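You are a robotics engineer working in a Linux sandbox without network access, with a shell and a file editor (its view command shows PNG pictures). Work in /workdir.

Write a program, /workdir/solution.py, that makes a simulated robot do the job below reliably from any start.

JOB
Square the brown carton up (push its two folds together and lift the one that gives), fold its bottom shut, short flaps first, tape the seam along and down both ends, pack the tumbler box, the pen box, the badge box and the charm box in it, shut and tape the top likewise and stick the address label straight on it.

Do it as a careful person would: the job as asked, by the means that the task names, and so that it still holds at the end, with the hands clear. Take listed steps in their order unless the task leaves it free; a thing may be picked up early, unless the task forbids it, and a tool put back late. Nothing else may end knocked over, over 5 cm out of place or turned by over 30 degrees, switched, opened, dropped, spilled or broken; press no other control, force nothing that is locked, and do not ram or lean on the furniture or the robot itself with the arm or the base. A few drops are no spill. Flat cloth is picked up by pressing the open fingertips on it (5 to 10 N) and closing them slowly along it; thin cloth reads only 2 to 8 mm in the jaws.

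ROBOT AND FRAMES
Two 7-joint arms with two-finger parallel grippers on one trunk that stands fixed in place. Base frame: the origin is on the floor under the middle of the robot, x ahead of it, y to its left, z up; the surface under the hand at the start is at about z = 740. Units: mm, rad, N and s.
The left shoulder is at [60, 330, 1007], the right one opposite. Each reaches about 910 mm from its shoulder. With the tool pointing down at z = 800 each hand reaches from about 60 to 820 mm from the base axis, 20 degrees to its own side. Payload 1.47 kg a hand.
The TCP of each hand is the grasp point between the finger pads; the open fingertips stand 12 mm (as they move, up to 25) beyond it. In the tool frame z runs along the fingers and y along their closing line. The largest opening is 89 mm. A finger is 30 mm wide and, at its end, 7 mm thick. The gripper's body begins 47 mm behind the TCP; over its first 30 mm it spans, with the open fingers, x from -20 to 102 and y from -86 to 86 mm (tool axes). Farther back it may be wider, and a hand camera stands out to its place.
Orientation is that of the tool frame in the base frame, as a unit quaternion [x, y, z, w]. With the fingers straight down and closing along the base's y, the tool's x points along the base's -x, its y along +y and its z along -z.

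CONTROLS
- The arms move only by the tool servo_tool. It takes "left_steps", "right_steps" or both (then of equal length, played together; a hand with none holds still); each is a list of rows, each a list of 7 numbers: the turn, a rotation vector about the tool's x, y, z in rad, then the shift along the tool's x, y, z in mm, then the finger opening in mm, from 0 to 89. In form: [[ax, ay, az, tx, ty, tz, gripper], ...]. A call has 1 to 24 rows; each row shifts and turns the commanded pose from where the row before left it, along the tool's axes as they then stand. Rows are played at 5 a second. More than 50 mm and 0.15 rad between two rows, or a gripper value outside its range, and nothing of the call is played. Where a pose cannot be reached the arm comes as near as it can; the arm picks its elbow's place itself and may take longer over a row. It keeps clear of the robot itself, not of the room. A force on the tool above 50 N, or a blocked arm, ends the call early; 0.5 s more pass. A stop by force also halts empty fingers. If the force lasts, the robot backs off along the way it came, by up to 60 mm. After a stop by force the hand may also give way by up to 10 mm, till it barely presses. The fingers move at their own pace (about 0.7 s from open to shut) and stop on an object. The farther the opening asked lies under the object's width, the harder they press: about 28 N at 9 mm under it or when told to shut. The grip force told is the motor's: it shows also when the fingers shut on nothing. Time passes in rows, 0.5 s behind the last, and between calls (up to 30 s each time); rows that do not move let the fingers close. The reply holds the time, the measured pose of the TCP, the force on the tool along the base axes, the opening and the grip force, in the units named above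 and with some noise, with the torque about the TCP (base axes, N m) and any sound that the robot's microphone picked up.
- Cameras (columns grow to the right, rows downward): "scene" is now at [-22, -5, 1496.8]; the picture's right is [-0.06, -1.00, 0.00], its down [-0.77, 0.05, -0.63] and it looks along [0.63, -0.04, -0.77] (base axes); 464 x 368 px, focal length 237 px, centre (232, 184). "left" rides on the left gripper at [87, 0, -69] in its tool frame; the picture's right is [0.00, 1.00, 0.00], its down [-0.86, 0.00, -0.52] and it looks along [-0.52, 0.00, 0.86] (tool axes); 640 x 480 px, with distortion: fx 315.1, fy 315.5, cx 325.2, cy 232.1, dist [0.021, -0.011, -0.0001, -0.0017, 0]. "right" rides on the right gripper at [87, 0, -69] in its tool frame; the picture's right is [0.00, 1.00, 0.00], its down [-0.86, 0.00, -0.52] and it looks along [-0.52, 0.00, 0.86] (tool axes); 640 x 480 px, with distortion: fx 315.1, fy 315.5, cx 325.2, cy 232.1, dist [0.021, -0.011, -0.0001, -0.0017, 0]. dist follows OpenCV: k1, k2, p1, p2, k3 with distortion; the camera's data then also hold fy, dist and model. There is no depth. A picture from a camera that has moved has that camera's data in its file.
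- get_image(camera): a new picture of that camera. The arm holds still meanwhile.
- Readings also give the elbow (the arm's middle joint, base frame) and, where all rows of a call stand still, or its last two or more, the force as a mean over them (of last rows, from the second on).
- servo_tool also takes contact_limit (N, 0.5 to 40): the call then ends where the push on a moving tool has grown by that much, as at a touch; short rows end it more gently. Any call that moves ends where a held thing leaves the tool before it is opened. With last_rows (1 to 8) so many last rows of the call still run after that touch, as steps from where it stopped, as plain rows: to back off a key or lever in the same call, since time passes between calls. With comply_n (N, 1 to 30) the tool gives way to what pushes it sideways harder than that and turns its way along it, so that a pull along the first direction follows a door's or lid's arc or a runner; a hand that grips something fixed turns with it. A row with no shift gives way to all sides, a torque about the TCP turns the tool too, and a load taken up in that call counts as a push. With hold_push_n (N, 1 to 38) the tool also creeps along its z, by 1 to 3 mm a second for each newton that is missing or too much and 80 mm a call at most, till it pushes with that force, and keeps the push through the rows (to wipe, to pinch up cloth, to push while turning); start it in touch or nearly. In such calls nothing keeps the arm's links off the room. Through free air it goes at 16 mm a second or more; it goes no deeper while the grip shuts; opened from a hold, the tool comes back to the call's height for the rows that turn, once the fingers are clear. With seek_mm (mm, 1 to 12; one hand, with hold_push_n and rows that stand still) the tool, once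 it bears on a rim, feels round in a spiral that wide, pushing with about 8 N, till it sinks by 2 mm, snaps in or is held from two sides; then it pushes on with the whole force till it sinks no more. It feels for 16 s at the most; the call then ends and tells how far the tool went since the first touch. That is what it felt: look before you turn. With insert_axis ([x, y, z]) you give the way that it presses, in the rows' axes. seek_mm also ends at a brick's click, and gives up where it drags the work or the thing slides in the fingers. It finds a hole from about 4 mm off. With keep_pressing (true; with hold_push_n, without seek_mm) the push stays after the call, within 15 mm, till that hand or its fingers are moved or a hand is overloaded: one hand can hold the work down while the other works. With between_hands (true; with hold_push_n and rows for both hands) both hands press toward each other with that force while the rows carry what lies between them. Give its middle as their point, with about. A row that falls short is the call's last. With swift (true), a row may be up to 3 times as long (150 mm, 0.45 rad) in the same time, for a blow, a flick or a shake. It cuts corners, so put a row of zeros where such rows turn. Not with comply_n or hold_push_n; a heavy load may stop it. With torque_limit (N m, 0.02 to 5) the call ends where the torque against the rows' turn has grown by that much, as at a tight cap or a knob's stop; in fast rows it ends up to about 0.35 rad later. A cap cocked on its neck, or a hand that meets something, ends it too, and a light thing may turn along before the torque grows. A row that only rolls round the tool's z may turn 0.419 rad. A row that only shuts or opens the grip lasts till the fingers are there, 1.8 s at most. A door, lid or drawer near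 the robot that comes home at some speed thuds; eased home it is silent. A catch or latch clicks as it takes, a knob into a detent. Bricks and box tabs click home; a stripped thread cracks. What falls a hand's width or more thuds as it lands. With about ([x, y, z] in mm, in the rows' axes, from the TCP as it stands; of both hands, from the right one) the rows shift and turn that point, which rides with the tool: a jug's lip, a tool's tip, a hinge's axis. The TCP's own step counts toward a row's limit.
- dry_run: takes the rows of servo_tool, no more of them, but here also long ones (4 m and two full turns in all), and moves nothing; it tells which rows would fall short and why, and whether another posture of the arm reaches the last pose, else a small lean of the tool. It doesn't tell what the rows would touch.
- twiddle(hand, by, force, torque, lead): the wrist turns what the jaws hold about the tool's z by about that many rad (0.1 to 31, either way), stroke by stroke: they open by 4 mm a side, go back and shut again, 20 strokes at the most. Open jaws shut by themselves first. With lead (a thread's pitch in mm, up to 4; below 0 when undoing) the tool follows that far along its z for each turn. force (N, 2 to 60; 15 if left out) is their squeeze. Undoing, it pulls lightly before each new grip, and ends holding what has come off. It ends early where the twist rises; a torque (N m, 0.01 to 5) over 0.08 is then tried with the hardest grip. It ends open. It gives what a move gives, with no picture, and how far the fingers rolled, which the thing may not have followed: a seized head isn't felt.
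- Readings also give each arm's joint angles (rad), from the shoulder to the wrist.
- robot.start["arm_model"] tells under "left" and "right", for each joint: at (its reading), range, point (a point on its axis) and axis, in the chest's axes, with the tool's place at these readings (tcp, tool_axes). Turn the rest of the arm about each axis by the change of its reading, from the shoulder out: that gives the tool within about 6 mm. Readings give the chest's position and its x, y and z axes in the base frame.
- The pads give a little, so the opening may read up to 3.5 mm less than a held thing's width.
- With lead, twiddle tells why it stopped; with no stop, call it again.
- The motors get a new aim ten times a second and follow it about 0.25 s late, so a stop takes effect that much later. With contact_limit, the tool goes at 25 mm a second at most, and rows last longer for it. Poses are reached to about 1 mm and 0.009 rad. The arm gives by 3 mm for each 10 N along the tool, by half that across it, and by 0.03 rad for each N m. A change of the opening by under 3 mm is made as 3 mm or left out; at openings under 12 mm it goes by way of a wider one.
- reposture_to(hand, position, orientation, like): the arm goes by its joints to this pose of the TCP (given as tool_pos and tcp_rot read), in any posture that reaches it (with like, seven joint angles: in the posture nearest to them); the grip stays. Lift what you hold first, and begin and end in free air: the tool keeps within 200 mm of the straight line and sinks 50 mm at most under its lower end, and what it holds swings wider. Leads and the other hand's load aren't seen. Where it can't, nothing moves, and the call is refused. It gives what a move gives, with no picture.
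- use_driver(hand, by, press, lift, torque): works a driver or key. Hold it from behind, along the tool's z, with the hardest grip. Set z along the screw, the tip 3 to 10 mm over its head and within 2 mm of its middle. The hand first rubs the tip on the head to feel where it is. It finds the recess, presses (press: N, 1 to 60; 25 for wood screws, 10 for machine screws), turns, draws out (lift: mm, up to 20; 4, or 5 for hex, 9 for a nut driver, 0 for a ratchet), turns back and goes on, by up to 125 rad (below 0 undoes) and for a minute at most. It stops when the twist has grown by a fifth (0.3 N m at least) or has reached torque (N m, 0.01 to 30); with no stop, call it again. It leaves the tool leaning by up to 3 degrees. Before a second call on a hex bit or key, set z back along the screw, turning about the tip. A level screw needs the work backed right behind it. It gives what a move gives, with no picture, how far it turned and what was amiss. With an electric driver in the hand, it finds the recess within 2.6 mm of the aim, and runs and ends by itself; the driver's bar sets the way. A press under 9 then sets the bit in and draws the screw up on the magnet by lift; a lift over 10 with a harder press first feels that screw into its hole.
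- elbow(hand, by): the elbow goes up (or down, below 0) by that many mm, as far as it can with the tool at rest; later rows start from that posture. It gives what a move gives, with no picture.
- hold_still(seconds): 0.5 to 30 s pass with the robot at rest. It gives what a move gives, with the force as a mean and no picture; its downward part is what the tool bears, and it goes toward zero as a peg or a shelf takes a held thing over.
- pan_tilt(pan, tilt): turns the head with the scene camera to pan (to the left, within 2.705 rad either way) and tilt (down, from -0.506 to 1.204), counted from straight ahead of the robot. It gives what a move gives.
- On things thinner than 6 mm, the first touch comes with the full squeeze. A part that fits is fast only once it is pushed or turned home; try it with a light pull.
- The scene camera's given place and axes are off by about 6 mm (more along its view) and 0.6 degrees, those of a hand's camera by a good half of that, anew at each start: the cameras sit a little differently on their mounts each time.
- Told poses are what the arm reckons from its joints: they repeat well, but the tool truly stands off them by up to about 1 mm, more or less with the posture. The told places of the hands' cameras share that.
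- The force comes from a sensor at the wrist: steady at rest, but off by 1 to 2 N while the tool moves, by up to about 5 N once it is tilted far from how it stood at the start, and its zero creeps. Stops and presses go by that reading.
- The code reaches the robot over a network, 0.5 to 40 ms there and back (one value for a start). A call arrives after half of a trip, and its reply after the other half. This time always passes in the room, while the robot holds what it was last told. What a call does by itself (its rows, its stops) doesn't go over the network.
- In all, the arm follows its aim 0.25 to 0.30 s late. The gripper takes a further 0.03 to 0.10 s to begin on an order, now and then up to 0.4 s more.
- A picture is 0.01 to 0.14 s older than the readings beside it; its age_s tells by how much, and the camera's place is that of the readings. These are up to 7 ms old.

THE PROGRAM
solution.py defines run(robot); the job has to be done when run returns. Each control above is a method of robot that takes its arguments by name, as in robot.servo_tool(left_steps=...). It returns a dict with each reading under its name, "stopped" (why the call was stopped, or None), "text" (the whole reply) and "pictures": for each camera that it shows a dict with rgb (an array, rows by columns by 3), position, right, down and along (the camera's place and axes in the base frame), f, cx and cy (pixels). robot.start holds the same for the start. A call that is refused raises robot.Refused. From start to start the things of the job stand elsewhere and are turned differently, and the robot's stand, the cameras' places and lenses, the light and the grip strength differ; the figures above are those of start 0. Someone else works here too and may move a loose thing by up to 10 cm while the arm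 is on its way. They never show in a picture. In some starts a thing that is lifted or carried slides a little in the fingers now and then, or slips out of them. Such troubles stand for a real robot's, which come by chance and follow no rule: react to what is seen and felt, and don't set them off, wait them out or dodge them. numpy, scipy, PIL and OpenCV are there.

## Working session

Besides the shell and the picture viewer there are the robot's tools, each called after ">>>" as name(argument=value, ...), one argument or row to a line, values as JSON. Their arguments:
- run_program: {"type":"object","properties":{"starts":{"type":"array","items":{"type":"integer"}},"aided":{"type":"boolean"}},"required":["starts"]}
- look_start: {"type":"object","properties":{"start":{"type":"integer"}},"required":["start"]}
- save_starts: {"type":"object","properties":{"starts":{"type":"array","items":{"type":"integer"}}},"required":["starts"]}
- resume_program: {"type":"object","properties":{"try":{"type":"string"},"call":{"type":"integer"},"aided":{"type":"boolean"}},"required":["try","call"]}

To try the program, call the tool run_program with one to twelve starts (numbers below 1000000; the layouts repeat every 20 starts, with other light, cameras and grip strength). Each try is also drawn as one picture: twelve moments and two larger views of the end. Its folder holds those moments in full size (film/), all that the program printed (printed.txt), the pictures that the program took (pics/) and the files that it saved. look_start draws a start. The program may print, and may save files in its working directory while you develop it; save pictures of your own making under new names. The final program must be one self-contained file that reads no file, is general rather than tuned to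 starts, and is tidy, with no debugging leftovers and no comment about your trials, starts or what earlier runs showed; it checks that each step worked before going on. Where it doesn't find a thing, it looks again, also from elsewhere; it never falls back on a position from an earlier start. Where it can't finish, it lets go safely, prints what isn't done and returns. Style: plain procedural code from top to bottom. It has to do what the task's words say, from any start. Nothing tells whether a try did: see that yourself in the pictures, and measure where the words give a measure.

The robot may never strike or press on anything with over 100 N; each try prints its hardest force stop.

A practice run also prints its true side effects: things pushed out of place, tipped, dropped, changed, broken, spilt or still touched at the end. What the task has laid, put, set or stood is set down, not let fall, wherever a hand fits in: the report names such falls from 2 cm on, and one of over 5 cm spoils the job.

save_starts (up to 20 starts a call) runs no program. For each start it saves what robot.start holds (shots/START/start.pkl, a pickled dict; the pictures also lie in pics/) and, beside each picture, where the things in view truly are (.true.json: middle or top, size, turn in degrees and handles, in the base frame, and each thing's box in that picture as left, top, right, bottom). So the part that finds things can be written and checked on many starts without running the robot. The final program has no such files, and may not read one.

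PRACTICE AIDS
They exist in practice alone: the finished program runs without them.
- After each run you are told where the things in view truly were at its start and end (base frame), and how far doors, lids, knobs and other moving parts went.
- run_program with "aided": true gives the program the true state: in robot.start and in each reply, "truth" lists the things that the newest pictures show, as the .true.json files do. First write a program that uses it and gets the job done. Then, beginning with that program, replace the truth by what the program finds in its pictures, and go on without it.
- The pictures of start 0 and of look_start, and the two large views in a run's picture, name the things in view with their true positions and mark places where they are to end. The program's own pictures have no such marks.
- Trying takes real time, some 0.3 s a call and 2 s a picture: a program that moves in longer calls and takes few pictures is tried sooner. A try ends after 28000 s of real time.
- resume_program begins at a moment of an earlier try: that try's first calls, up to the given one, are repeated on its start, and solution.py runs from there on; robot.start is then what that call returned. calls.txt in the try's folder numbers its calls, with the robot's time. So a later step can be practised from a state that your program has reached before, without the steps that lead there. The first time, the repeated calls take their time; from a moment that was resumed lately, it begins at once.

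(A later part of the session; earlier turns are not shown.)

>>> run_program(
  starts=[1001,1002,1003,1004,1005,1006,1007,1008,1009,1010,1011,1012],
)

```text
start 1001: the program ran to its end; ended at 1113 s after 558 calls; force stops 0; side effects: none; picture: runs/066_start1001/film.png
truly, at the start (base frame, mm): brown carton middle [527.0, -199.0, 742.0], turned -64.0 degrees; tumbler box middle [748.0, 216.0, 768.0], turned 11.0 degrees; brown carton inside top [487.0, -218.0, 828.0], turned -64.0 degrees; pen box middle [584.0, 7.0, 752.0], turned -172.0 degrees; badge box middle [719.0, -64.0, 755.0], turned 0.0 degrees; charm box middle [506.0, 130.0, 752.0], turned 2.0 degrees; address label middle [731.0, 95.0, 830.0], turned -93.0 degrees; brown carton left bottom flap middle [431.0, -206.0, 749.0], turned to 0.0 degrees (shut 90.0, open 0.0); brown carton front bottom flap middle [442.0, -240.0, 742.0], turned to 0.0 degrees (shut 90.0, open 0.0); brown carton left wall middle [512.0, -167.0, 749.0], turned to 2.0 degrees (shut 90.0, open 0.0); label block middle [731.0, 95.0, 785.0], turned -93.0 degrees; brown carton back bottom flap middle [516.0, -393.0, 752.0], turned to 0.0 degrees (shut 90.0, open 0.0); brown carton left top flap middle [593.0, -129.0, 749.0], turned to 0.0 degrees (shut 90.0, open 0.0); brown carton back wall middle [600.0, -352.0, 752.0], turned to 178.0 degrees (shut 90.0, open 0.0); brown carton front top flap middle [612.0, -159.0, 742.0], turned to 0.0 degrees (shut 90.0, open 0.0); brown carton back top flap middle [685.0, -312.0, 752.0], turned to 0.0 degrees (shut 90.0, open 0.0)
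truly, at the end (base frame, mm): brown carton middle [568.0, -169.0, 792.0], turned -59.0 degrees; address label middle [528.0, -191.0, 845.0], turned -150.0 degrees; blue tape gun middle [615.0, -542.0, 769.0], turned 12.0 degrees; brown carton back wall middle [419.0, -258.0, 792.0], turned to 90.3 degrees (shut 90.0, open 0.0); brown carton back top flap middle [456.0, -236.0, 843.0], turned to 90.2 degrees (shut 90.0, open 0.0)
truly, parts that move: brown carton left bottom flap turns from 90 (shut) to 0 (open) degrees: 0 at the start, 0 to 107 on the way, 89.7 at the end; brown carton front bottom flap turns from 90 (shut) to 0 (open) degrees: 0 at the start, -0.1 to 90.3 on the way, 90 at the end; brown carton left wall turns from 90 (shut) to 0 (open) degrees: 2 at the start, 2 to 130.8 on the way, 89.7 at the end; brown carton back bottom flap turns from 90 (shut) to 0 (open) degrees: 0 at the start, 0 to 90.3 on the way, 90 at the end; brown carton left top flap turns from 90 (shut) to 0 (open) degrees: 0 at the start, 0 to 107 on the way, 90 at the end; brown carton back wall turns from 90 (shut) to 0 (open) degrees: 178 at the start, 49.2 to 178 on the way, 90.3 at the end; brown carton front top flap turns from 90 (shut) to 0 (open) degrees: 0 at the start, -0.4 to 90.3 on the way, 90.2 at the end; brown carton back top flap turns from 90 (shut) to 0 (open) degrees: 0 at the start, 0 to 90.3 on the way, 90.2 at the end
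The carton is packed, taped and labelled.

start 1002: the program ran to its end; ended at 1095 s after 558 calls; force stops 0; side effects: none; picture: runs/066_start1002/film.png
truly, at the start (base frame, mm): tumbler box middle [634.0, 247.0, 768.0], turned 172.0 degrees; brown carton inside top [334.0, -154.0, 828.0], turned -80.0 degrees; pen box middle [684.0, 108.0, 752.0], turned 92.0 degrees; badge box middle [381.0, 69.0, 755.0], turned -114.0 degrees; charm box middle [569.0, -4.0, 752.0], turned -94.0 degrees; address label middle [569.0, 124.0, 830.0], turned -101.0 degrees; brown carton back top flap middle [499.0, -297.0, 752.0], turned to 0.0 degrees (shut 90.0, open 0.0); brown carton back wall middle [407.0, -313.0, 752.0], turned to 178.0 degrees (shut 90.0, open 0.0); brown carton front top flap middle [470.0, -130.0, 742.0], turned to 0.0 degrees (shut 90.0, open 0.0); brown carton back bottom flap middle [314.0, -330.0, 752.0], turned to 0.0 degrees (shut 90.0, open 0.0); leaflet middle [747.0, -208.0, 873.0], turned -85.0 degrees; brown carton left top flap middle [460.0, -96.0, 749.0], turned to 0.0 degrees (shut 90.0, open 0.0); brown carton left wall middle [371.0, -112.0, 749.0], turned to 2.0 degrees (shut 90.0, open 0.0); blue tape gun middle [536.0, -523.0, 769.0], turned -5.0 degrees; brown carton front bottom flap middle [285.0, -162.0, 742.0], turned to 0.0 degrees (shut 90.0, open 0.0); brown carton left bottom flap middle [283.0, -127.0, 749.0], turned to 0.0 degrees (shut 90.0, open 0.0)
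truly, at the end (base frame, mm): brown carton middle [559.0, -171.0, 792.0], turned -61.0 degrees; address label middle [516.0, -185.0, 845.0], turned -150.0 degrees; blue tape gun middle [540.0, -527.0, 769.0], turned -6.0 degrees; brown carton back wall middle [409.0, -257.0, 792.0], turned to 90.3 degrees (shut 90.0, open 0.0); brown carton back top flap middle [446.0, -236.0, 843.0], turned to 90.1 degrees (shut 90.0, open 0.0)
truly, parts that move: brown carton back top flap turns from 90 (shut) to 0 (open) degrees: 0 at the start, 0 to 90.3 on the way, 90.1 at the end; brown carton back wall turns from 90 (shut) to 0 (open) degrees: 178 at the start, 49.1 to 178 on the way, 90.3 at the end; brown carton front top flap turns from 90 (shut) to 0 (open) degrees: 0 at the start, -0.2 to 90.3 on the way, 90.2 at the end; brown carton back bottom flap turns from 90 (shut) to 0 (open) degrees: 0 at the start, 0 to 90.3 on the way, 90 at the end; brown carton left top flap turns from 90 (shut) to 0 (open) degrees: 0 at the start, 0 to 104.8 on the way, 90 at the end; brown carton left wall turns from 90 (shut) to 0 (open) degrees: 2 at the start, 2 to 130.9 on the way, 89.7 at the end; brown carton front bottom flap turns from 90 (shut) to 0 (open) degrees: 0 at the start, 0 to 90.3 on the way, 90 at the end; brown carton left bottom flap turns from 90 (shut) to 0 (open) degrees: 0 at the start, 0 to 107.5 on the way, 89.7 at the end
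The carton is packed, taped and labelled.

start 1003: the program ran to its end; ended at 1136 s after 550 calls; force stops 0; side effects: none; picture: runs/066_start1003/film.png
truly, at the start (base frame, mm): brown carton middle [521.0, -339.0, 742.0], turned -9.0 degrees; tumbler box middle [607.0, 192.0, 768.0], turned 175.0 degrees; brown carton inside top [514.0, -383.0, 828.0], turned -9.0 degrees; pen box middle [525.0, -37.0, 752.0], turned -20.0 degrees; badge box middle [538.0, 88.0, 755.0], turned 104.0 degrees; charm box middle [678.0, -153.0, 752.0], turned -145.0 degrees; address label middle [705.0, 17.0, 830.0], turned -108.0 degrees; brown carton left bottom flap middle [472.0, -423.0, 749.0], turned to 0.0 degrees (shut 90.0, open 0.0); label block middle [705.0, 17.0, 785.0], turned -108.0 degrees; brown carton front bottom flap middle [506.0, -432.0, 742.0], turned to 0.0 degrees (shut 90.0, open 0.0); brown carton left wall middle [486.0, -334.0, 749.0], turned to 2.0 degrees (shut 90.0, open 0.0); brown carton left top flap middle [500.0, -245.0, 749.0], turned to 0.0 degrees (shut 90.0, open 0.0); brown carton front top flap middle [536.0, -247.0, 742.0], turned to 0.0 degrees (shut 90.0, open 0.0); brown carton back bottom flap middle [674.0, -459.0, 752.0], turned to 0.0 degrees (shut 90.0, open 0.0); brown carton back wall middle [689.0, -366.0, 752.0], turned to 178.0 degrees (shut 90.0, open 0.0)
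truly, at the end (base frame, mm): brown carton middle [576.0, -191.0, 792.0], turned -60.0 degrees; address label middle [532.0, -203.0, 845.0], turned -149.0 degrees; brown carton back wall middle [425.0, -278.0, 792.0], turned to 90.2 degrees (shut 90.0, open 0.0); brown carton back top flap middle [463.0, -256.0, 843.0], turned to 90.1 degrees (shut 90.0, open 0.0)
truly, parts that move: brown carton left bottom flap turns from 90 (shut) to 0 (open) degrees: 0 at the start, 0 to 108.3 on the way, 89.7 at the end; brown carton front bottom flap turns from 90 (shut) to 0 (open) degrees: 0 at the start, 0 to 90.3 on the way, 90 at the end; brown carton left wall turns from 90 (shut) to 0 (open) degrees: 2 at the start, 2 to 131.3 on the way, 89.8 at the end; brown carton left top flap turns from 90 (shut) to 0 (open) degrees: 0 at the start, 0 to 107.7 on the way, 90 at the end; brown carton front top flap turns from 90 (shut) to 0 (open) degrees: 0 at the start, -0.3 to 90.3 on the way, 90.2 at the end; brown carton back bottom flap turns from 90 (shut) to 0 (open) degrees: 0 at the start, 0 to 90.3 on the way, 90 at the end; brown carton back wall turns from 90 (shut) to 0 (open) degrees: 178 at the start, 48.7 to 178 on the way, 90.2 at the end; brown carton back top flap turns from 90 (shut) to 0 (open) degrees: 0 at the start, 0 to 90.3 on the way, 90.1 at the end
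The carton is packed, taped and labelled.

start 1004: the program ran to its end; ended at 1062 s after 542 calls; force stops 0; side effects: none; picture: runs/066_start1004/film.png
truly, at the start (base frame, mm): brown carton middle [556.0, -238.0, 742.0], turned -100.0 degrees; tumbler box middle [509.0, 186.0, 768.0], turned 118.0 degrees; brown carton inside top [512.0, -230.0, 828.0], turned -100.0 degrees; pen box middle [490.0, -43.0, 752.0], turned -174.0 degrees; badge box middle [646.0, 131.0, 755.0], turned -60.0 degrees; charm box middle [632.0, 43.0, 752.0], turned -25.0 degrees; address label middle [750.0, 25.0, 830.0], turned -90.0 degrees; brown carton front bottom flap middle [463.0, -221.0, 742.0], turned to 0.0 degrees (shut 90.0, open 0.0); brown carton left bottom flap middle [474.0, -188.0, 749.0], turned to 0.0 degrees (shut 90.0, open 0.0); brown carton back bottom flap middle [433.0, -389.0, 752.0], turned to 0.0 degrees (shut 90.0, open 0.0); brown carton back wall middle [525.0, -405.0, 752.0], turned to 178.0 degrees (shut 90.0, open 0.0); brown carton left wall middle [562.0, -204.0, 749.0], turned to 2.0 degrees (shut 90.0, open 0.0); brown carton front top flap middle [648.0, -255.0, 742.0], turned to 0.0 degrees (shut 90.0, open 0.0); brown carton left top flap middle [651.0, -220.0, 749.0], turned to 0.0 degrees (shut 90.0, open 0.0); brown carton back top flap middle [618.0, -422.0, 752.0], turned to 0.0 degrees (shut 90.0, open 0.0); label block middle [750.0, 25.0, 785.0], turned -90.0 degrees
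truly, at the end (base frame, mm): brown carton middle [583.0, -192.0, 792.0], turned -65.0 degrees; address label middle [541.0, -206.0, 845.0], turned -154.0 degrees; blue tape gun middle [580.0, -640.0, 769.0], turned 10.0 degrees; brown carton back wall middle [426.0, -267.0, 792.0], turned to 90.3 degrees (shut 90.0, open 0.0); brown carton back top flap middle [465.0, -249.0, 843.0], turned to 90.1 degrees (shut 90.0, open 0.0)
truly, parts that move: brown carton front bottom flap turns from 90 (shut) to 0 (open) degrees: 0 at the start, 0 to 90.3 on the way, 90 at the end; brown carton left bottom flap turns from 90 (shut) to 0 (open) degrees: 0 at the start, 0 to 105.3 on the way, 89.7 at the end; brown carton back bottom flap turns from 90 (shut) to 0 (open) degrees: 0 at the start, 0 to 90.3 on the way, 90 at the end; brown carton back wall turns from 90 (shut) to 0 (open) degrees: 178 at the start, 49.7 to 178 on the way, 90.3 at the end; brown carton left wall turns from 90 (shut) to 0 (open) degrees: 2 at the start, 2 to 130.3 on the way, 89.7 at the end; brown carton front top flap turns from 90 (shut) to 0 (open) degrees: 0 at the start, -1 to 90.3 on the way, 90.2 at the end; brown carton left top flap turns from 90 (shut) to 0 (open) degrees: 0 at the start, 0 to 104.6 on the way, 89.9 at the end; brown carton back top flap turns from 90 (shut) to 0 (open) degrees: 0 at the start, 0 to 90.3 on the way, 90.1 at the end
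The carton is packed, taped and labelled.

start 1005: the program ran to its end; ended at 1148 s after 592 calls; force stops 0; side effects: none; picture: runs/066_start1005/film.png
truly, at the start (base frame, mm): brown carton middle [455.0, -76.0, 742.0], turned -118.0 degrees; tumbler box middle [501.0, 340.0, 768.0], turned -20.0 degrees; brown carton inside top [416.0, -55.0, 828.0], turned -118.0 degrees; pen box middle [405.0, 222.0, 752.0], turned 21.0 degrees; badge box middle [619.0, 63.0, 755.0], turned 91.0 degrees; charm box middle [675.0, 208.0, 752.0], turned -177.0 degrees; address label middle [571.0, 189.0, 830.0], turned -78.0 degrees; label block middle [571.0, 189.0, 785.0], turned -78.0 degrees; brown carton left bottom flap middle [392.0, -3.0, 749.0], turned to 0.0 degrees (shut 90.0, open 0.0); brown carton front bottom flap middle [372.0, -32.0, 742.0], turned to 0.0 degrees (shut 90.0, open 0.0); brown carton left wall middle [471.0, -45.0, 749.0], turned to 2.0 degrees (shut 90.0, open 0.0); brown carton back bottom flap middle [291.0, -181.0, 752.0], turned to 0.0 degrees (shut 90.0, open 0.0); brown carton back wall middle [374.0, -226.0, 752.0], turned to 178.0 degrees (shut 90.0, open 0.0); brown carton left top flap middle [551.0, -88.0, 749.0], turned to 0.0 degrees (shut 90.0, open 0.0); brown carton front top flap middle [537.0, -121.0, 742.0], turned to 0.0 degrees (shut 90.0, open 0.0); brown carton back top flap middle [457.0, -270.0, 752.0], turned to 0.0 degrees (shut 90.0, open 0.0)
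truly, at the end (base frame, mm): brown carton middle [558.0, -130.0, 792.0], turned -61.0 degrees; address label middle [513.0, -149.0, 845.0], turned -151.0 degrees; blue tape gun middle [485.0, -440.0, 769.0], turned 35.0 degrees; label block middle [571.0, 189.0, 785.0], turned -78.0 degrees; brown carton back wall middle [407.0, -215.0, 792.0], turned to 90.3 degrees (shut 90.0, open 0.0); brown carton back top flap middle [445.0, -194.0, 843.0], turned to 90.1 degrees (shut 90.0, open 0.0)
truly, parts that move: brown carton left bottom flap turns from 90 (shut) to 0 (open) degrees: 0 at the start, 0 to 104.7 on the way, 89.7 at the end; brown carton front bottom flap turns from 90 (shut) to 0 (open) degrees: 0 at the start, 0 to 90.3 on the way, 90 at the end; brown carton left wall turns from 90 (shut) to 0 (open) degrees: 2 at the start, 2 to 131.5 on the way, 89.7 at the end; brown carton back bottom flap turns from 90 (shut) to 0 (open) degrees: 0 at the start, 0 to 90.3 on the way, 90 at the end; brown carton back wall turns from 90 (shut) to 0 (open) degrees: 178 at the start, 48.5 to 178 on the way, 90.3 at the end; brown carton left top flap turns from 90 (shut) to 0 (open) degrees: 0 at the start, 0 to 105.4 on the way, 89.9 at the end; brown carton front top flap turns from 90 (shut) to 0 (open) degrees: 0 at the start, -0.5 to 90.3 on the way, 90.2 at the end; brown carton back top flap turns from 90 (shut) to 0 (open) degrees: 0 at the start, 0 to 90.3 on the way, 90.1 at the end
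The carton is packed, taped and labelled.

start 1006: the program ran to its end; ended at 1091 s after 538 calls; force stops 0; side effects: none; picture: runs/066_start1006/film.png
truly, at the start (base frame, mm): brown carton middle [601.0, -47.0, 742.0], turned -101.0 degrees; tumbler box middle [744.0, 351.0, 768.0], turned 173.0 degrees; brown carton inside top [558.0, -39.0, 828.0], turned -101.0 degrees; pen box middle [644.0, 120.0, 752.0], turned -2.0 degrees; badge box middle [557.0, 224.0, 755.0], turned 156.0 degrees; charm box middle [797.0, 14.0, 752.0], turned -64.0 degrees; address label middle [732.0, 224.0, 830.0], turned -92.0 degrees; brown carton back bottom flap middle [477.0, -196.0, 752.0], turned to 0.0 degrees (shut 90.0, open 0.0); brown carton front bottom flap middle [509.0, -29.0, 742.0], turned to 0.0 degrees (shut 90.0, open 0.0); brown carton left bottom flap middle [520.0, 4.0, 749.0], turned to 0.0 degrees (shut 90.0, open 0.0); brown carton back wall middle [570.0, -214.0, 752.0], turned to 178.0 degrees (shut 90.0, open 0.0); brown carton left wall middle [608.0, -13.0, 749.0], turned to 2.0 degrees (shut 90.0, open 0.0); brown carton back top flap middle [662.0, -232.0, 752.0], turned to 0.0 degrees (shut 90.0, open 0.0); brown carton front top flap middle [694.0, -65.0, 742.0], turned to 0.0 degrees (shut 90.0, open 0.0); brown carton left top flap middle [696.0, -29.0, 749.0], turned to 0.0 degrees (shut 90.0, open 0.0); label block middle [732.0, 224.0, 785.0], turned -92.0 degrees
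truly, at the end (base frame, mm): brown carton middle [603.0, -139.0, 792.0], turned -59.0 degrees; address label middle [562.0, -158.0, 845.0], turned -149.0 degrees; blue tape gun middle [620.0, -504.0, 769.0], turned -12.0 degrees; brown carton back wall middle [454.0, -229.0, 792.0], turned to 90.2 degrees (shut 90.0, open 0.0); brown carton back top flap middle [491.0, -206.0, 843.0], turned to 90.2 degrees (shut 90.0, open 0.0)
truly, parts that move: brown carton back bottom flap turns from 90 (shut) to 0 (open) degrees: 0 at the start, 0 to 90.3 on the way, 90 at the end; brown carton front bottom flap turns from 90 (shut) to 0 (open) degrees: 0 at the start, 0 to 90.3 on the way, 90 at the end; brown carton left bottom flap turns from 90 (shut) to 0 (open) degrees: 0 at the start, 0 to 105.4 on the way, 89.7 at the end; brown carton back wall turns from 90 (shut) to 0 (open) degrees: 178 at the start, 49 to 178 on the way, 90.2 at the end; brown carton left wall turns from 90 (shut) to 0 (open) degrees: 2 at the start, 2 to 131 on the way, 89.8 at the end; brown carton back top flap turns from 90 (shut) to 0 (open) degrees: 0 at the start, 0 to 90.3 on the way, 90.2 at the end; brown carton front top flap turns from 90 (shut) to 0 (open) degrees: 0 at the start, -0.3 to 90.3 on the way, 90.2 at the end; brown carton left top flap turns from 90 (shut) to 0 (open) degrees: 0 at the start, 0 to 105.2 on the way, 89.9 at the end
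The carton is packed, taped and labelled.

start 1007: the program ran to its end; ended at 1025 s after 504 calls; force stops 0; side effects: none; picture: runs/066_start1007/film.png
truly, at the start (base frame, mm): brown carton middle [540.0, -160.0, 742.0], turned -90.0 degrees; tumbler box middle [571.0, 279.0, 768.0], turned -54.0 degrees; brown carton inside top [495.0, -160.0, 828.0], turned -90.0 degrees; pen box middle [565.0, 22.0, 752.0], turned -1.0 degrees; badge box middle [488.0, 102.0, 755.0], turned -109.0 degrees; charm box middle [739.0, -48.0, 752.0], turned -139.0 degrees; address label middle [750.0, 75.0, 830.0], turned -90.0 degrees; brown carton back top flap middle [634.0, -330.0, 752.0], turned to 0.0 degrees (shut 90.0, open 0.0); brown carton back wall middle [540.0, -330.0, 752.0], turned to 178.0 degrees (shut 90.0, open 0.0); brown carton front top flap middle [634.0, -160.0, 742.0], turned to 0.0 degrees (shut 90.0, open 0.0); brown carton back bottom flap middle [446.0, -330.0, 752.0], turned to 0.0 degrees (shut 90.0, open 0.0); brown carton left top flap middle [630.0, -125.0, 749.0], turned to 0.0 degrees (shut 90.0, open 0.0); brown carton left wall middle [540.0, -125.0, 749.0], turned to 2.0 degrees (shut 90.0, open 0.0); brown carton front bottom flap middle [446.0, -160.0, 742.0], turned to 0.0 degrees (shut 90.0, open 0.0); brown carton left bottom flap middle [450.0, -125.0, 749.0], turned to 0.0 degrees (shut 90.0, open 0.0); leaflet middle [929.0, -245.0, 873.0], turned -90.0 degrees
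truly, at the end (base frame, mm): brown carton middle [578.0, -191.0, 792.0], turned -61.0 degrees; address label middle [533.0, -212.0, 845.0], turned -150.0 degrees; blue tape gun middle [591.0, -589.0, 769.0], turned 10.0 degrees; brown carton back wall middle [426.0, -277.0, 792.0], turned to 90.2 degrees (shut 90.0, open 0.0); brown carton back top flap middle [464.0, -256.0, 843.0], turned to 90.1 degrees (shut 90.0, open 0.0)
truly, parts that move: brown carton back top flap turns from 90 (shut) to 0 (open) degrees: 0 at the start, -0.1 to 90.3 on the way, 90.1 at the end; brown carton back wall turns from 90 (shut) to 0 (open) degrees: 178 at the start, 49.1 to 178 on the way, 90.2 at the end; brown carton front top flap turns from 90 (shut) to 0 (open) degrees: 0 at the start, -0.1 to 90.3 on the way, 90.2 at the end; brown carton back bottom flap turns from 90 (shut) to 0 (open) degrees: 0 at the start, 0 to 90.3 on the way, 90 at the end; brown carton left top flap turns from 90 (shut) to 0 (open) degrees: 0 at the start, 0 to 106.2 on the way, 89.9 at the end; brown carton left wall turns from 90 (shut) to 0 (open) degrees: 2 at the start, 2 to 130.9 on the way, 89.8 at the end; brown carton front bottom flap turns from 90 (shut) to 0 (open) degrees: 0 at the start, 0 to 90.3 on the way, 90 at the end; brown carton left bottom flap turns from 90 (shut) to 0 (open) degrees: 0 at the start, 0 to 106.6 on the way, 89.7 at the end
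The carton is packed, taped and labelled.

start 1008: the program ran to its end; ended at 1397 s after 711 calls; force stops 0; side effects: none; picture: runs/066_start1008/film.png
truly, at the start (base frame, mm): brown carton middle [490.0, -60.0, 742.0], turned -90.0 degrees; tumbler box middle [546.0, 298.0, 768.0], turned -22.0 degrees; brown carton inside top [445.0, -60.0, 828.0], turned -90.0 degrees; pen box middle [431.0, 122.0, 752.0], turned -12.0 degrees; badge box middle [584.0, 157.0, 755.0], turned -105.0 degrees; charm box middle [384.0, 250.0, 752.0], turned 167.0 degrees; address label middle [700.0, 175.0, 830.0], turned -90.0 degrees; brown carton front bottom flap middle [396.0, -60.0, 742.0], turned to 0.0 degrees (shut 90.0, open 0.0); brown carton back bottom flap middle [396.0, -230.0, 752.0], turned to 0.0 degrees (shut 90.0, open 0.0); brown carton left bottom flap middle [400.0, -25.0, 749.0], turned to 0.0 degrees (shut 90.0, open 0.0); brown carton back wall middle [490.0, -230.0, 752.0], turned to 178.0 degrees (shut 90.0, open 0.0); brown carton left wall middle [490.0, -25.0, 749.0], turned to 2.0 degrees (shut 90.0, open 0.0); brown carton left top flap middle [580.0, -25.0, 749.0], turned to 0.0 degrees (shut 90.0, open 0.0); label block middle [700.0, 175.0, 785.0], turned -90.0 degrees; brown carton front top flap middle [584.0, -60.0, 742.0], turned to 0.0 degrees (shut 90.0, open 0.0); brown carton back top flap middle [584.0, -230.0, 752.0], turned to 0.0 degrees (shut 90.0, open 0.0)
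truly, at the end (base frame, mm): brown carton middle [584.0, -167.0, 792.0], turned -63.0 degrees; address label middle [545.0, -183.0, 845.0], turned -152.0 degrees; blue tape gun middle [529.0, -484.0, 769.0], turned 10.0 degrees; brown carton back wall middle [431.0, -248.0, 792.0], turned to 90.6 degrees (shut 90.0, open 0.0); brown carton back top flap middle [469.0, -229.0, 843.0], turned to 90.1 degrees (shut 90.0, open 0.0)
truly, parts that move: brown carton front bottom flap turns from 90 (shut) to 0 (open) degrees: 0 at the start, 0 to 90.3 on the way, 90 at the end; brown carton back bottom flap turns from 90 (shut) to 0 (open) degrees: 0 at the start, 0 to 90.3 on the way, 90 at the end; brown carton left bottom flap turns from 90 (shut) to 0 (open) degrees: 0 at the start, 0 to 106.7 on the way, 89.7 at the end; brown carton back wall turns from 90 (shut) to 0 (open) degrees: 178 at the start, 48.8 to 178 on the way, 90.6 at the end; brown carton left wall turns from 90 (shut) to 0 (open) degrees: 2 at the start, 2 to 131.2 on the way, 89.4 at the end; brown carton left top flap turns from 90 (shut) to 0 (open) degrees: 0 at the start, 0 to 105.2 on the way, 89.9 at the end; brown carton front top flap turns from 90 (shut) to 0 (open) degrees: 0 at the start, -1.4 to 90.3 on the way, 90.2 at the end; brown carton back top flap turns from 90 (shut) to 0 (open) degrees: 0 at the start, 0 to 90.3 on the way, 90.1 at the end
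A stroke of tape was broken off: a move was stopped: the right arm fell short.
A stroke of tape was broken off: a move was stopped: the right arm fell short.
The carton is packed, taped and labelled.

start 1009: the program ran to its end; ended at 1017 s after 518 calls; force stops 0; side effects: none; picture: runs/066_start1009/film.png
truly, at the start (base frame, mm): brown carton middle [486.0, -248.0, 742.0], turned -76.0 degrees; tumbler box middle [494.0, 191.0, 768.0], turned -116.0 degrees; brown carton inside top [443.0, -259.0, 828.0], turned -76.0 degrees; pen box middle [476.0, -6.0, 752.0], turned -110.0 degrees; badge box middle [366.0, 119.0, 755.0], turned 61.0 degrees; charm box middle [777.0, 31.0, 752.0], turned -15.0 degrees; address label middle [643.0, 30.0, 830.0], turned -97.0 degrees; brown carton back wall middle [528.0, -413.0, 752.0], turned to 178.0 degrees (shut 90.0, open 0.0); brown carton back bottom flap middle [437.0, -436.0, 752.0], turned to 0.0 degrees (shut 90.0, open 0.0); brown carton back top flap middle [619.0, -390.0, 752.0], turned to 0.0 degrees (shut 90.0, open 0.0); brown carton left wall middle [477.0, -214.0, 749.0], turned to 2.0 degrees (shut 90.0, open 0.0); brown carton front bottom flap middle [395.0, -272.0, 742.0], turned to 0.0 degrees (shut 90.0, open 0.0); brown carton front top flap middle [577.0, -225.0, 742.0], turned to 0.0 degrees (shut 90.0, open 0.0); brown carton left bottom flap middle [390.0, -237.0, 749.0], turned to 0.0 degrees (shut 90.0, open 0.0); brown carton left top flap middle [564.0, -192.0, 749.0], turned to 0.0 degrees (shut 90.0, open 0.0); label block middle [643.0, 30.0, 785.0], turned -97.0 degrees
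truly, at the end (base frame, mm): brown carton middle [581.0, -203.0, 792.0], turned -60.0 degrees; address label middle [533.0, -222.0, 845.0], turned -149.0 degrees; blue tape gun middle [539.0, -656.0, 769.0], turned -6.0 degrees; brown carton back wall middle [431.0, -291.0, 792.0], turned to 90.5 degrees (shut 90.0, open 0.0); brown carton back top flap middle [469.0, -269.0, 843.0], turned to 90.2 degrees (shut 90.0, open 0.0)
truly, parts that move: brown carton back wall turns from 90 (shut) to 0 (open) degrees: 178 at the start, 48.7 to 178 on the way, 90.5 at the end; brown carton back bottom flap turns from 90 (shut) to 0 (open) degrees: 0 at the start, 0 to 90.3 on the way, 90 at the end; brown carton back top flap turns from 90 (shut) to 0 (open) degrees: 0 at the start, 0 to 90.3 on the way, 90.2 at the end; brown carton left wall turns from 90 (shut) to 0 (open) degrees: 2 at the start, 2 to 131.3 on the way, 89.5 at the end; brown carton front bottom flap turns from 90 (shut) to 0 (open) degrees: 0 at the start, 0 to 90.3 on the way, 90 at the end; brown carton front top flap turns from 90 (shut) to 0 (open) degrees: 0 at the start, -0.7 to 90.3 on the way, 90.2 at the end; brown carton left bottom flap turns from 90 (shut) to 0 (open) degrees: 0 at the start, 0 to 106.1 on the way, 89.7 at the end; brown carton left top flap turns from 90 (shut) to 0 (open) degrees: 0 at the start, 0 to 106.1 on the way, 89.9 at the end
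The carton is packed, taped and labelled.

start 1010: the program ran to its end; ended at 1074 s after 539 calls; force stops 0; side effects: none; picture: runs/066_start1010/film.png
truly, at the start (base frame, mm): brown carton middle [500.0, -134.0, 742.0], turned -100.0 degrees; tumbler box middle [620.0, 163.0, 768.0], turned -74.0 degrees; brown carton inside top [456.0, -126.0, 828.0], turned -100.0 degrees; pen box middle [493.0, 39.0, 752.0], turned 174.0 degrees; badge box middle [476.0, 167.0, 755.0], turned 29.0 degrees; charm box middle [406.0, 255.0, 752.0], turned 162.0 degrees; address label middle [740.0, 105.0, 830.0], turned -107.0 degrees; brown carton front bottom flap middle [407.0, -118.0, 742.0], turned to 0.0 degrees (shut 90.0, open 0.0); brown carton left bottom flap middle [417.0, -84.0, 749.0], turned to 0.0 degrees (shut 90.0, open 0.0); brown carton back bottom flap middle [378.0, -285.0, 752.0], turned to 0.0 degrees (shut 90.0, open 0.0); brown carton left wall middle [505.0, -99.0, 749.0], turned to 2.0 degrees (shut 90.0, open 0.0); brown carton back wall middle [471.0, -301.0, 752.0], turned to 178.0 degrees (shut 90.0, open 0.0); brown carton left top flap middle [594.0, -114.0, 749.0], turned to 0.0 degrees (shut 90.0, open 0.0); brown carton front top flap middle [592.0, -150.0, 742.0], turned to 0.0 degrees (shut 90.0, open 0.0); brown carton back top flap middle [563.0, -317.0, 752.0], turned to 0.0 degrees (shut 90.0, open 0.0); label block middle [740.0, 105.0, 785.0], turned -107.0 degrees
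truly, at the end (base frame, mm): brown carton middle [608.0, -152.0, 792.0], turned -60.0 degrees; address label middle [563.0, -174.0, 845.0], turned -150.0 degrees; blue tape gun middle [593.0, -530.0, 769.0], turned 20.0 degrees; brown carton back wall middle [457.0, -238.0, 792.0], turned to 90.2 degrees (shut 90.0, open 0.0); brown carton back top flap middle [494.0, -217.0, 843.0], turned to 90.2 degrees (shut 90.0, open 0.0)
truly, parts that move: brown carton front bottom flap turns from 90 (shut) to 0 (open) degrees: 0 at the start, 0 to 90.3 on the way, 90 at the end; brown carton left bottom flap turns from 90 (shut) to 0 (open) degrees: 0 at the start, 0 to 106.9 on the way, 89.7 at the end; brown carton back bottom flap turns from 90 (shut) to 0 (open) degrees: 0 at the start, 0 to 90.3 on the way, 90 at the end; brown carton left wall turns from 90 (shut) to 0 (open) degrees: 2 at the start, 2 to 130.9 on the way, 89.8 at the end; brown carton back wall turns from 90 (shut) to 0 (open) degrees: 178 at the start, 49.1 to 178 on the way, 90.2 at the end; brown carton left top flap turns from 90 (shut) to 0 (open) degrees: 0 at the start, 0 to 106.4 on the way, 89.9 at the end; brown carton front top flap turns from 90 (shut) to 0 (open) degrees: 0 at the start, 0 to 90.3 on the way, 90.2 at the end; brown carton back top flap turns from 90 (shut) to 0 (open) degrees: 0 at the start, -0.1 to 90.3 on the way, 90.2 at the end
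The carton is packed, taped and labelled.

start 1011: the program ran to its end; ended at 1071 s after 511 calls; force stops 0; side effects: oc label is still touched; picture: runs/066_start1011/film.png
truly, at the start (base frame, mm): tumbler box middle [427.0, 280.0, 768.0], turned -162.0 degrees; brown carton inside top [345.0, -160.0, 828.0], turned -90.0 degrees; pen box middle [464.0, 106.0, 752.0], turned -88.0 degrees; badge box middle [567.0, 193.0, 755.0], turned -131.0 degrees; charm box middle [281.0, 111.0, 752.0], turned 7.0 degrees; address label middle [600.0, 75.0, 830.0], turned -90.0 degrees; label block middle [600.0, 75.0, 785.0], turned -90.0 degrees; brown carton left wall middle [390.0, -125.0, 749.0], turned to 2.0 degrees (shut 90.0, open 0.0); brown carton left top flap middle [480.0, -125.0, 749.0], turned to 0.0 degrees (shut 90.0, open 0.0); brown carton front top flap middle [484.0, -160.0, 742.0], turned to 0.0 degrees (shut 90.0, open 0.0); brown carton left bottom flap middle [300.0, -125.0, 749.0], turned to 0.0 degrees (shut 90.0, open 0.0); brown carton front bottom flap middle [296.0, -160.0, 742.0], turned to 0.0 degrees (shut 90.0, open 0.0); brown carton back wall middle [390.0, -330.0, 752.0], turned to 178.0 degrees (shut 90.0, open 0.0); brown carton back top flap middle [484.0, -330.0, 752.0], turned to 0.0 degrees (shut 90.0, open 0.0); brown carton back bottom flap middle [296.0, -330.0, 752.0], turned to 0.0 degrees (shut 90.0, open 0.0); leaflet middle [779.0, -245.0, 873.0], turned -90.0 degrees
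truly, at the end (base frame, mm): brown carton middle [547.0, -194.0, 792.0], turned -60.0 degrees; address label middle [304.0, 449.0, 957.0], turned -60.0 degrees; blue tape gun middle [427.0, -592.0, 769.0], turned 10.0 degrees; brown carton back top flap middle [433.0, -259.0, 843.0], turned to 90.2 degrees (shut 90.0, open 0.0); brown carton back wall middle [396.0, -280.0, 792.0], turned to 90.2 degrees (shut 90.0, open 0.0); brown carton front top flap middle [509.0, -215.0, 843.0], turned to 90.2 degrees (shut 90.0, open 0.0)
truly, parts that move: brown carton left wall turns from 90 (shut) to 0 (open) degrees: 2 at the start, 2 to 131.7 on the way, 89.8 at the end; brown carton left top flap turns from 90 (shut) to 0 (open) degrees: 0 at the start, 0 to 105.4 on the way, 90 at the end; brown carton front top flap turns from 90 (shut) to 0 (open) degrees: 0 at the start, -0.1 to 90.3 on the way, 90.2 at the end; brown carton left bottom flap turns from 90 (shut) to 0 (open) degrees: 0 at the start, 0 to 106.6 on the way, 89.7 at the end; brown carton front bottom flap turns from 90 (shut) to 0 (open) degrees: 0 at the start, 0 to 90.3 on the way, 90 at the end; brown carton back wall turns from 90 (shut) to 0 (open) degrees: 178 at the start, 48.3 to 178 on the way, 90.2 at the end; brown carton back top flap turns from 90 (shut) to 0 (open) degrees: 0 at the start, 0 to 90.3 on the way, 90.2 at the end; brown carton back bottom flap turns from 90 (shut) to 0 (open) degrees: 0 at the start, 0 to 90.3 on the way, 90 at the end
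Stopped: the label could not be taken. Not done: sticking the label on.

start 1012: the program ran to its end; ended at 1250 s after 608 calls; force stops 0; side effects: none; picture: runs/066_start1012/film.png
truly, at the start (base frame, mm): brown carton middle [423.0, -263.0, 742.0], turned -96.0 degrees; tumbler box middle [545.0, 240.0, 768.0], turned -172.0 degrees; brown carton inside top [378.0, -258.0, 828.0], turned -96.0 degrees; pen box middle [418.0, -18.0, 752.0], turned 27.0 degrees; badge box middle [517.0, 133.0, 755.0], turned 150.0 degrees; charm box middle [645.0, -147.0, 752.0], turned -173.0 degrees; address label middle [667.0, 34.0, 830.0], turned -115.0 degrees; label block middle [667.0, 34.0, 785.0], turned -115.0 degrees; brown carton left wall middle [426.0, -228.0, 749.0], turned to 2.0 degrees (shut 90.0, open 0.0); brown carton left top flap middle [516.0, -237.0, 749.0], turned to 0.0 degrees (shut 90.0, open 0.0); brown carton left bottom flap middle [337.0, -218.0, 749.0], turned to 0.0 degrees (shut 90.0, open 0.0); brown carton front top flap middle [516.0, -272.0, 742.0], turned to 0.0 degrees (shut 90.0, open 0.0); brown carton front bottom flap middle [329.0, -253.0, 742.0], turned to 0.0 degrees (shut 90.0, open 0.0); brown carton back wall middle [405.0, -432.0, 752.0], turned to 178.0 degrees (shut 90.0, open 0.0); brown carton back top flap middle [498.0, -441.0, 752.0], turned to 0.0 degrees (shut 90.0, open 0.0); brown carton back bottom flap middle [311.0, -422.0, 752.0], turned to 0.0 degrees (shut 90.0, open 0.0)
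truly, at the end (base frame, mm): brown carton middle [578.0, -192.0, 792.0], turned -61.0 degrees; address label middle [535.0, -212.0, 845.0], turned -150.0 degrees; blue tape gun middle [580.0, -653.0, 769.0], turned 4.0 degrees; brown carton back wall middle [427.0, -278.0, 792.0], turned to 90.4 degrees (shut 90.0, open 0.0); brown carton back top flap middle [464.0, -257.0, 843.0], turned to 90.1 degrees (shut 90.0, open 0.0)
truly, parts that move: brown carton left wall turns from 90 (shut) to 0 (open) degrees: 2 at the start, 2 to 130.7 on the way, 89.6 at the end; brown carton left top flap turns from 90 (shut) to 0 (open) degrees: 0 at the start, 0 to 104.3 on the way, 89.9 at the end; brown carton left bottom flap turns from 90 (shut) to 0 (open) degrees: 0 at the start, 0 to 105.1 on the way, 89.7 at the end; brown carton front top flap turns from 90 (shut) to 0 (open) degrees: 0 at the start, -0.2 to 90.3 on the way, 90.2 at the end; brown carton front bottom flap turns from 90 (shut) to 0 (open) degrees: 0 at the start, 0 to 90.3 on the way, 90 at the end; brown carton back wall turns from 90 (shut) to 0 (open) degrees: 178 at the start, 49.3 to 178 on the way, 90.4 at the end; brown carton back top flap turns from 90 (shut) to 0 (open) degrees: 0 at the start, -0.2 to 90.3 on the way, 90.1 at the end; brown carton back bottom flap turns from 90 (shut) to 0 (open) degrees: 0 at the start, 0 to 90.3 on the way, 90 at the end
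The carton is packed, taped and labelled.
```

```bash
cd /workdir; ls runs/066_start1011 runs/066_start1011/pics | head -80; cat runs/066_start1011/printed.txt; tail -40 runs/066_start1011/calls.txt | cut -c1-200; cat src/p7_label.py
```

```text
runs/066_start1011:
calls.txt
film
film.png
pics
printed.txt
solution.py

runs/066_start1011/pics:
000_left.json
000_left.png
000_right.json
000_right.png
000_scene.json
000_scene.png
004_scene.json
004_scene.png
007_right.json
007_right.png
009_right.json
009_right.png
012_left.json
012_left.png
016_left.json
016_left.png
036_right.json
036_right.png
038_right.json
038_right.png
063_right.json
063_right.png
104_right.json
104_right.png
106_right.json
106_right.png
109_right.json
109_right.png
149_right.json
149_right.png
163_right.json
163_right.png
167_right.json
167_right.png
239_right.json
239_right.png
242_right.json
242_right.png
244_right.json
244_right.png
246_left.json
246_left.png
265_right.json
265_right.png
268_left.json
268_left.png
282_left.json
282_left.png
286_right.json
286_right.png
300_right.json
300_right.png
312_left.json
312_left.png
326_left.json
326_left.png
330_right.json
330_right.png
344_right.json
344_right.png
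350_left.json
350_left.png
366_left.json
366_left.png
370_right.json
370_right.png
386_right.json
386_right.png
389_right.json
389_right.png
402_right.json
Stopped: the label could not be taken. Not done: sticking the label on.
471 997.0 s servo_tool
472 1000.0 s servo_tool
473 1000.0 s get_image
474 1004.0 s servo_tool
475 1004.0 s get_image
476 1007.2 s servo_tool
477 1007.2 s get_image
478 1008.8 s servo_tool
479 1012.3 s reposture_to
480 1013.4 s servo_tool
481 1013.4 s get_image
482 1016.1 s servo_tool
483 1018.6 s reposture_to
484 1020.2 s servo_tool
485 1020.2 s dry_run
486 1022.7 s servo_tool
487 1023.9 s servo_tool
488 1026.6 s servo_tool
489 1029.2 s servo_tool
490 1030.7 s servo_tool
491 1032.9 s reposture_to
492 1035.2 s reposture_to
493 1039.7 s servo_tool
494 1039.7 s dry_run
495 1043.3 s servo_tool
496 1044.6 s servo_tool
497 1047.1 s servo_tool
498 1048.9 s servo_tool
499 1049.9 s servo_tool
500 1053.0 s reposture_to
501 1054.0 s servo_tool
502 1057.1 s servo_tool
503 1057.1 s get_image
504 1060.5 s servo_tool
505 1063.2 s servo_tool
506 1063.2 s get_image
507 1066.2 s servo_tool
508 1069.0 s servo_tool
509 1069.9 s servo_tool
510 1070.6 s servo_tool


# ---------------------------------------------------------------- the label

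PINCHING_POSTURE = np.array([0.8, 0.6, -0.2, 2.3, -2.4, 1.3, 1.5])       # the wrist above the level hand


def pinch_pose(tips, pointing, pitch, camera_side, opening):
    """The jaws one above the other, with the fingers pointing that way and down by pitch."""
    axes = frame(heading(pointing) * cos(pitch) - Z * sin(pitch), heading(pointing + 90 * camera_side))
    return tips - 25 * axes[:, 2], axes, opening


def laying_pose(camera_side, height, pitch, back=0, opening=0):
    return pinch_pose(in_carton(42 + back, 41, UPRIGHT + height), things['carton']['turn'] - 180, pitch, camera_side, opening)


def take_label():
    """Pinches the end of the label that stands out over its block; gives the side on which the camera then is."""
    for _ in range(4):
        find('label block')
        stand = things['label block']
        pointing = wrap(stand['turn'], 180)
        end = stand['at'] + 90 * Z - 42 * heading(pointing)
        paths = {side: [pinch_pose(end - back * heading(pointing), pointing, 0, side, 24) for back in (50, 0)] for side in (-1, 1)}
        sides = [side for side in paths if clearance(paths[side], others('label block')) > 10 and reachable('left', paths[side])]
        if not sides:
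            break
        ready, pinch = paths[sides[0]]
        make_way('left', ready)
        take_posture('left', ready, PINCHING_POSTURE)
        if travel('left', ready, pinch) or go('left', pinch, step=10, contact_limit=6):
            back_off('left', shifted(aim('left'), -30 * heading(pointing)))
            continue
        set_jaws('left', 0)
        go('left', opened(shifted(pinch, 50 * Z), 0), step=5)
        state['load']['left'] = np.array([[x, y, 125] for x in (-38, 38) for y in (-50, 50)])
        return sides[0]
    raise RuntimeError('the label could not be taken')


def label_on_carton():
    """Where the label lies on the carton, seen from above, or None."""
    view = look('right', in_carton(0, 0, UPRIGHT), 280)
    top_face, label = ([(cuboid((*size, 0), foot=UPRIGHT - TABLE), 1)] for size in ((LENGTH - 4, WIDTH - 4), LABEL))
    view['value'] *= silhouette(view, top_face, things['carton']['at'], things['carton']['turn'])      # the table is white too
    found = match(view, 'label', [label], in_carton(0, 41, TABLE), [things['carton']['turn']])
    return found if found['seen'] > 0.3 and gaps(found['at'][None] + Z, [things['carton']])[0] < 0 else None


def lay_label(side):
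    """Lowers the label till its free end lies on the carton, and draws the jaws off its other end."""
    make_way('left', laying_pose(side, 100, 38))
    insist(travel('left', laying_pose(side, 100, 38), laying_pose(side, 16, 38), laying_pose(side, 16, 42, 50)))
    insist(go('left', laying_pose(side, 16, 38), step=8))
    go('left', laying_pose(side, 17, 42, 0, 10))
    go('left', laying_pose(side, 17, 42, 50, 10), step=5)
    state['load']['left'] = ()
    back_off('left', shifted(aim('left'), 80 * Z))


def rub_label(label):
    """Presses it on all over, from its middle outward."""
    lengthwise = heading(things['carton']['turn'] + wrap(label['turn'] - things['carton']['turn'], 180))
    poses = [tips_on(point(label['at'] + along * lengthwise, UPRIGHT), Z, pitched(lengthwise, 65), opening)
             for opening in (14, 50) for along in (0, -24, -48, 24, 48)]
    make_way('left', *poses)
    insist(travel('left', shifted(poses[0], 15 * Z), *poses))
    for pose in poses:
        insist(go('left', shifted(pose, 15 * Z)))
        bear_down('left', shifted(pose, -3 * Z), 9)
        back_off('left', shifted(pose, 15 * Z))
    back_off('left', shifted(aim('left'), 80 * Z))


def stick_label():
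    for _ in range(3):
        lay_label(take_label())
        label = label_on_carton()
        if label:
            rub_label(label)
            label = label_on_carton()
            if not label or abs(wrap(label['turn'] - things['carton']['turn'], 90)) > 6:
                raise RuntimeError('the label does not lie straight on the carton')
            return
    raise RuntimeError('the label did not stay on the carton')
```

```bash
cd /workdir; tail -60 runs/066_start1011/calls.txt | head -30 | cut -c1-200; wc -l runs/066_start1011/calls.txt; tail -22 runs/066_start1011/calls.txt; ls runs/066_start1011/pics | grep png | tail -12; ls runs/066_start1011/film
```

```text
451 956.3 s servo_tool
452 957.5 s servo_tool
453 958.6 s servo_tool
454 959.8 s servo_tool
455 960.7 s servo_tool
456 962.3 s servo_tool
457 965.4 s servo_tool
458 969.8 s reposture_to
459 971.0 s servo_tool
460 971.0 s dry_run
461 972.8 s servo_tool
462 975.3 s servo_tool
463 978.0 s servo_tool
464 979.3 s servo_tool
465 980.5 s servo_tool
466 981.6 s servo_tool
467 984.1 s servo_tool
468 986.1 s servo_tool
469 990.5 s servo_tool
470 990.5 s get_image
471 997.0 s servo_tool
472 1000.0 s servo_tool
473 1000.0 s get_image
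474 1004.0 s servo_tool
475 1004.0 s get_image
476 1007.2 s servo_tool
477 1007.2 s get_image
478 1008.8 s servo_tool
479 1012.3 s reposture_to
480 1013.4 s servo_tool
510 runs/066_start1011/calls.txt
489 1029.2 s servo_tool
490 1030.7 s servo_tool
491 1032.9 s reposture_to
492 1035.2 s reposture_to
493 1039.7 s servo_tool
494 1039.7 s dry_run
495 1043.3 s servo_tool
496 1044.6 s servo_tool
497 1047.1 s servo_tool
498 1048.9 s servo_tool
499 1049.9 s servo_tool
500 1053.0 s reposture_to
501 1054.0 s servo_tool
502 1057.1 s servo_tool
503 1057.1 s get_image
504 1060.5 s servo_tool
505 1063.2 s servo_tool
506 1063.2 s get_image
507 1066.2 s servo_tool
508 1069.0 s servo_tool
509 1069.9 s servo_tool
510 1070.6 s servo_tool
402_right.png
404_right.png
438_right.png
452_right.png
456_right.png
523_right.png
527_right.png
529_right.png
531_left.png
535_left.png
559_right.png
562_left.png
00_0s.png
01_39s.png
02_79s.png
03_128s.png
04_180s.png
05_257s.png
06_356s.png
07_497s.png
08_686s.png
09_808s.png
10_949s.png
11_1071s.png
```

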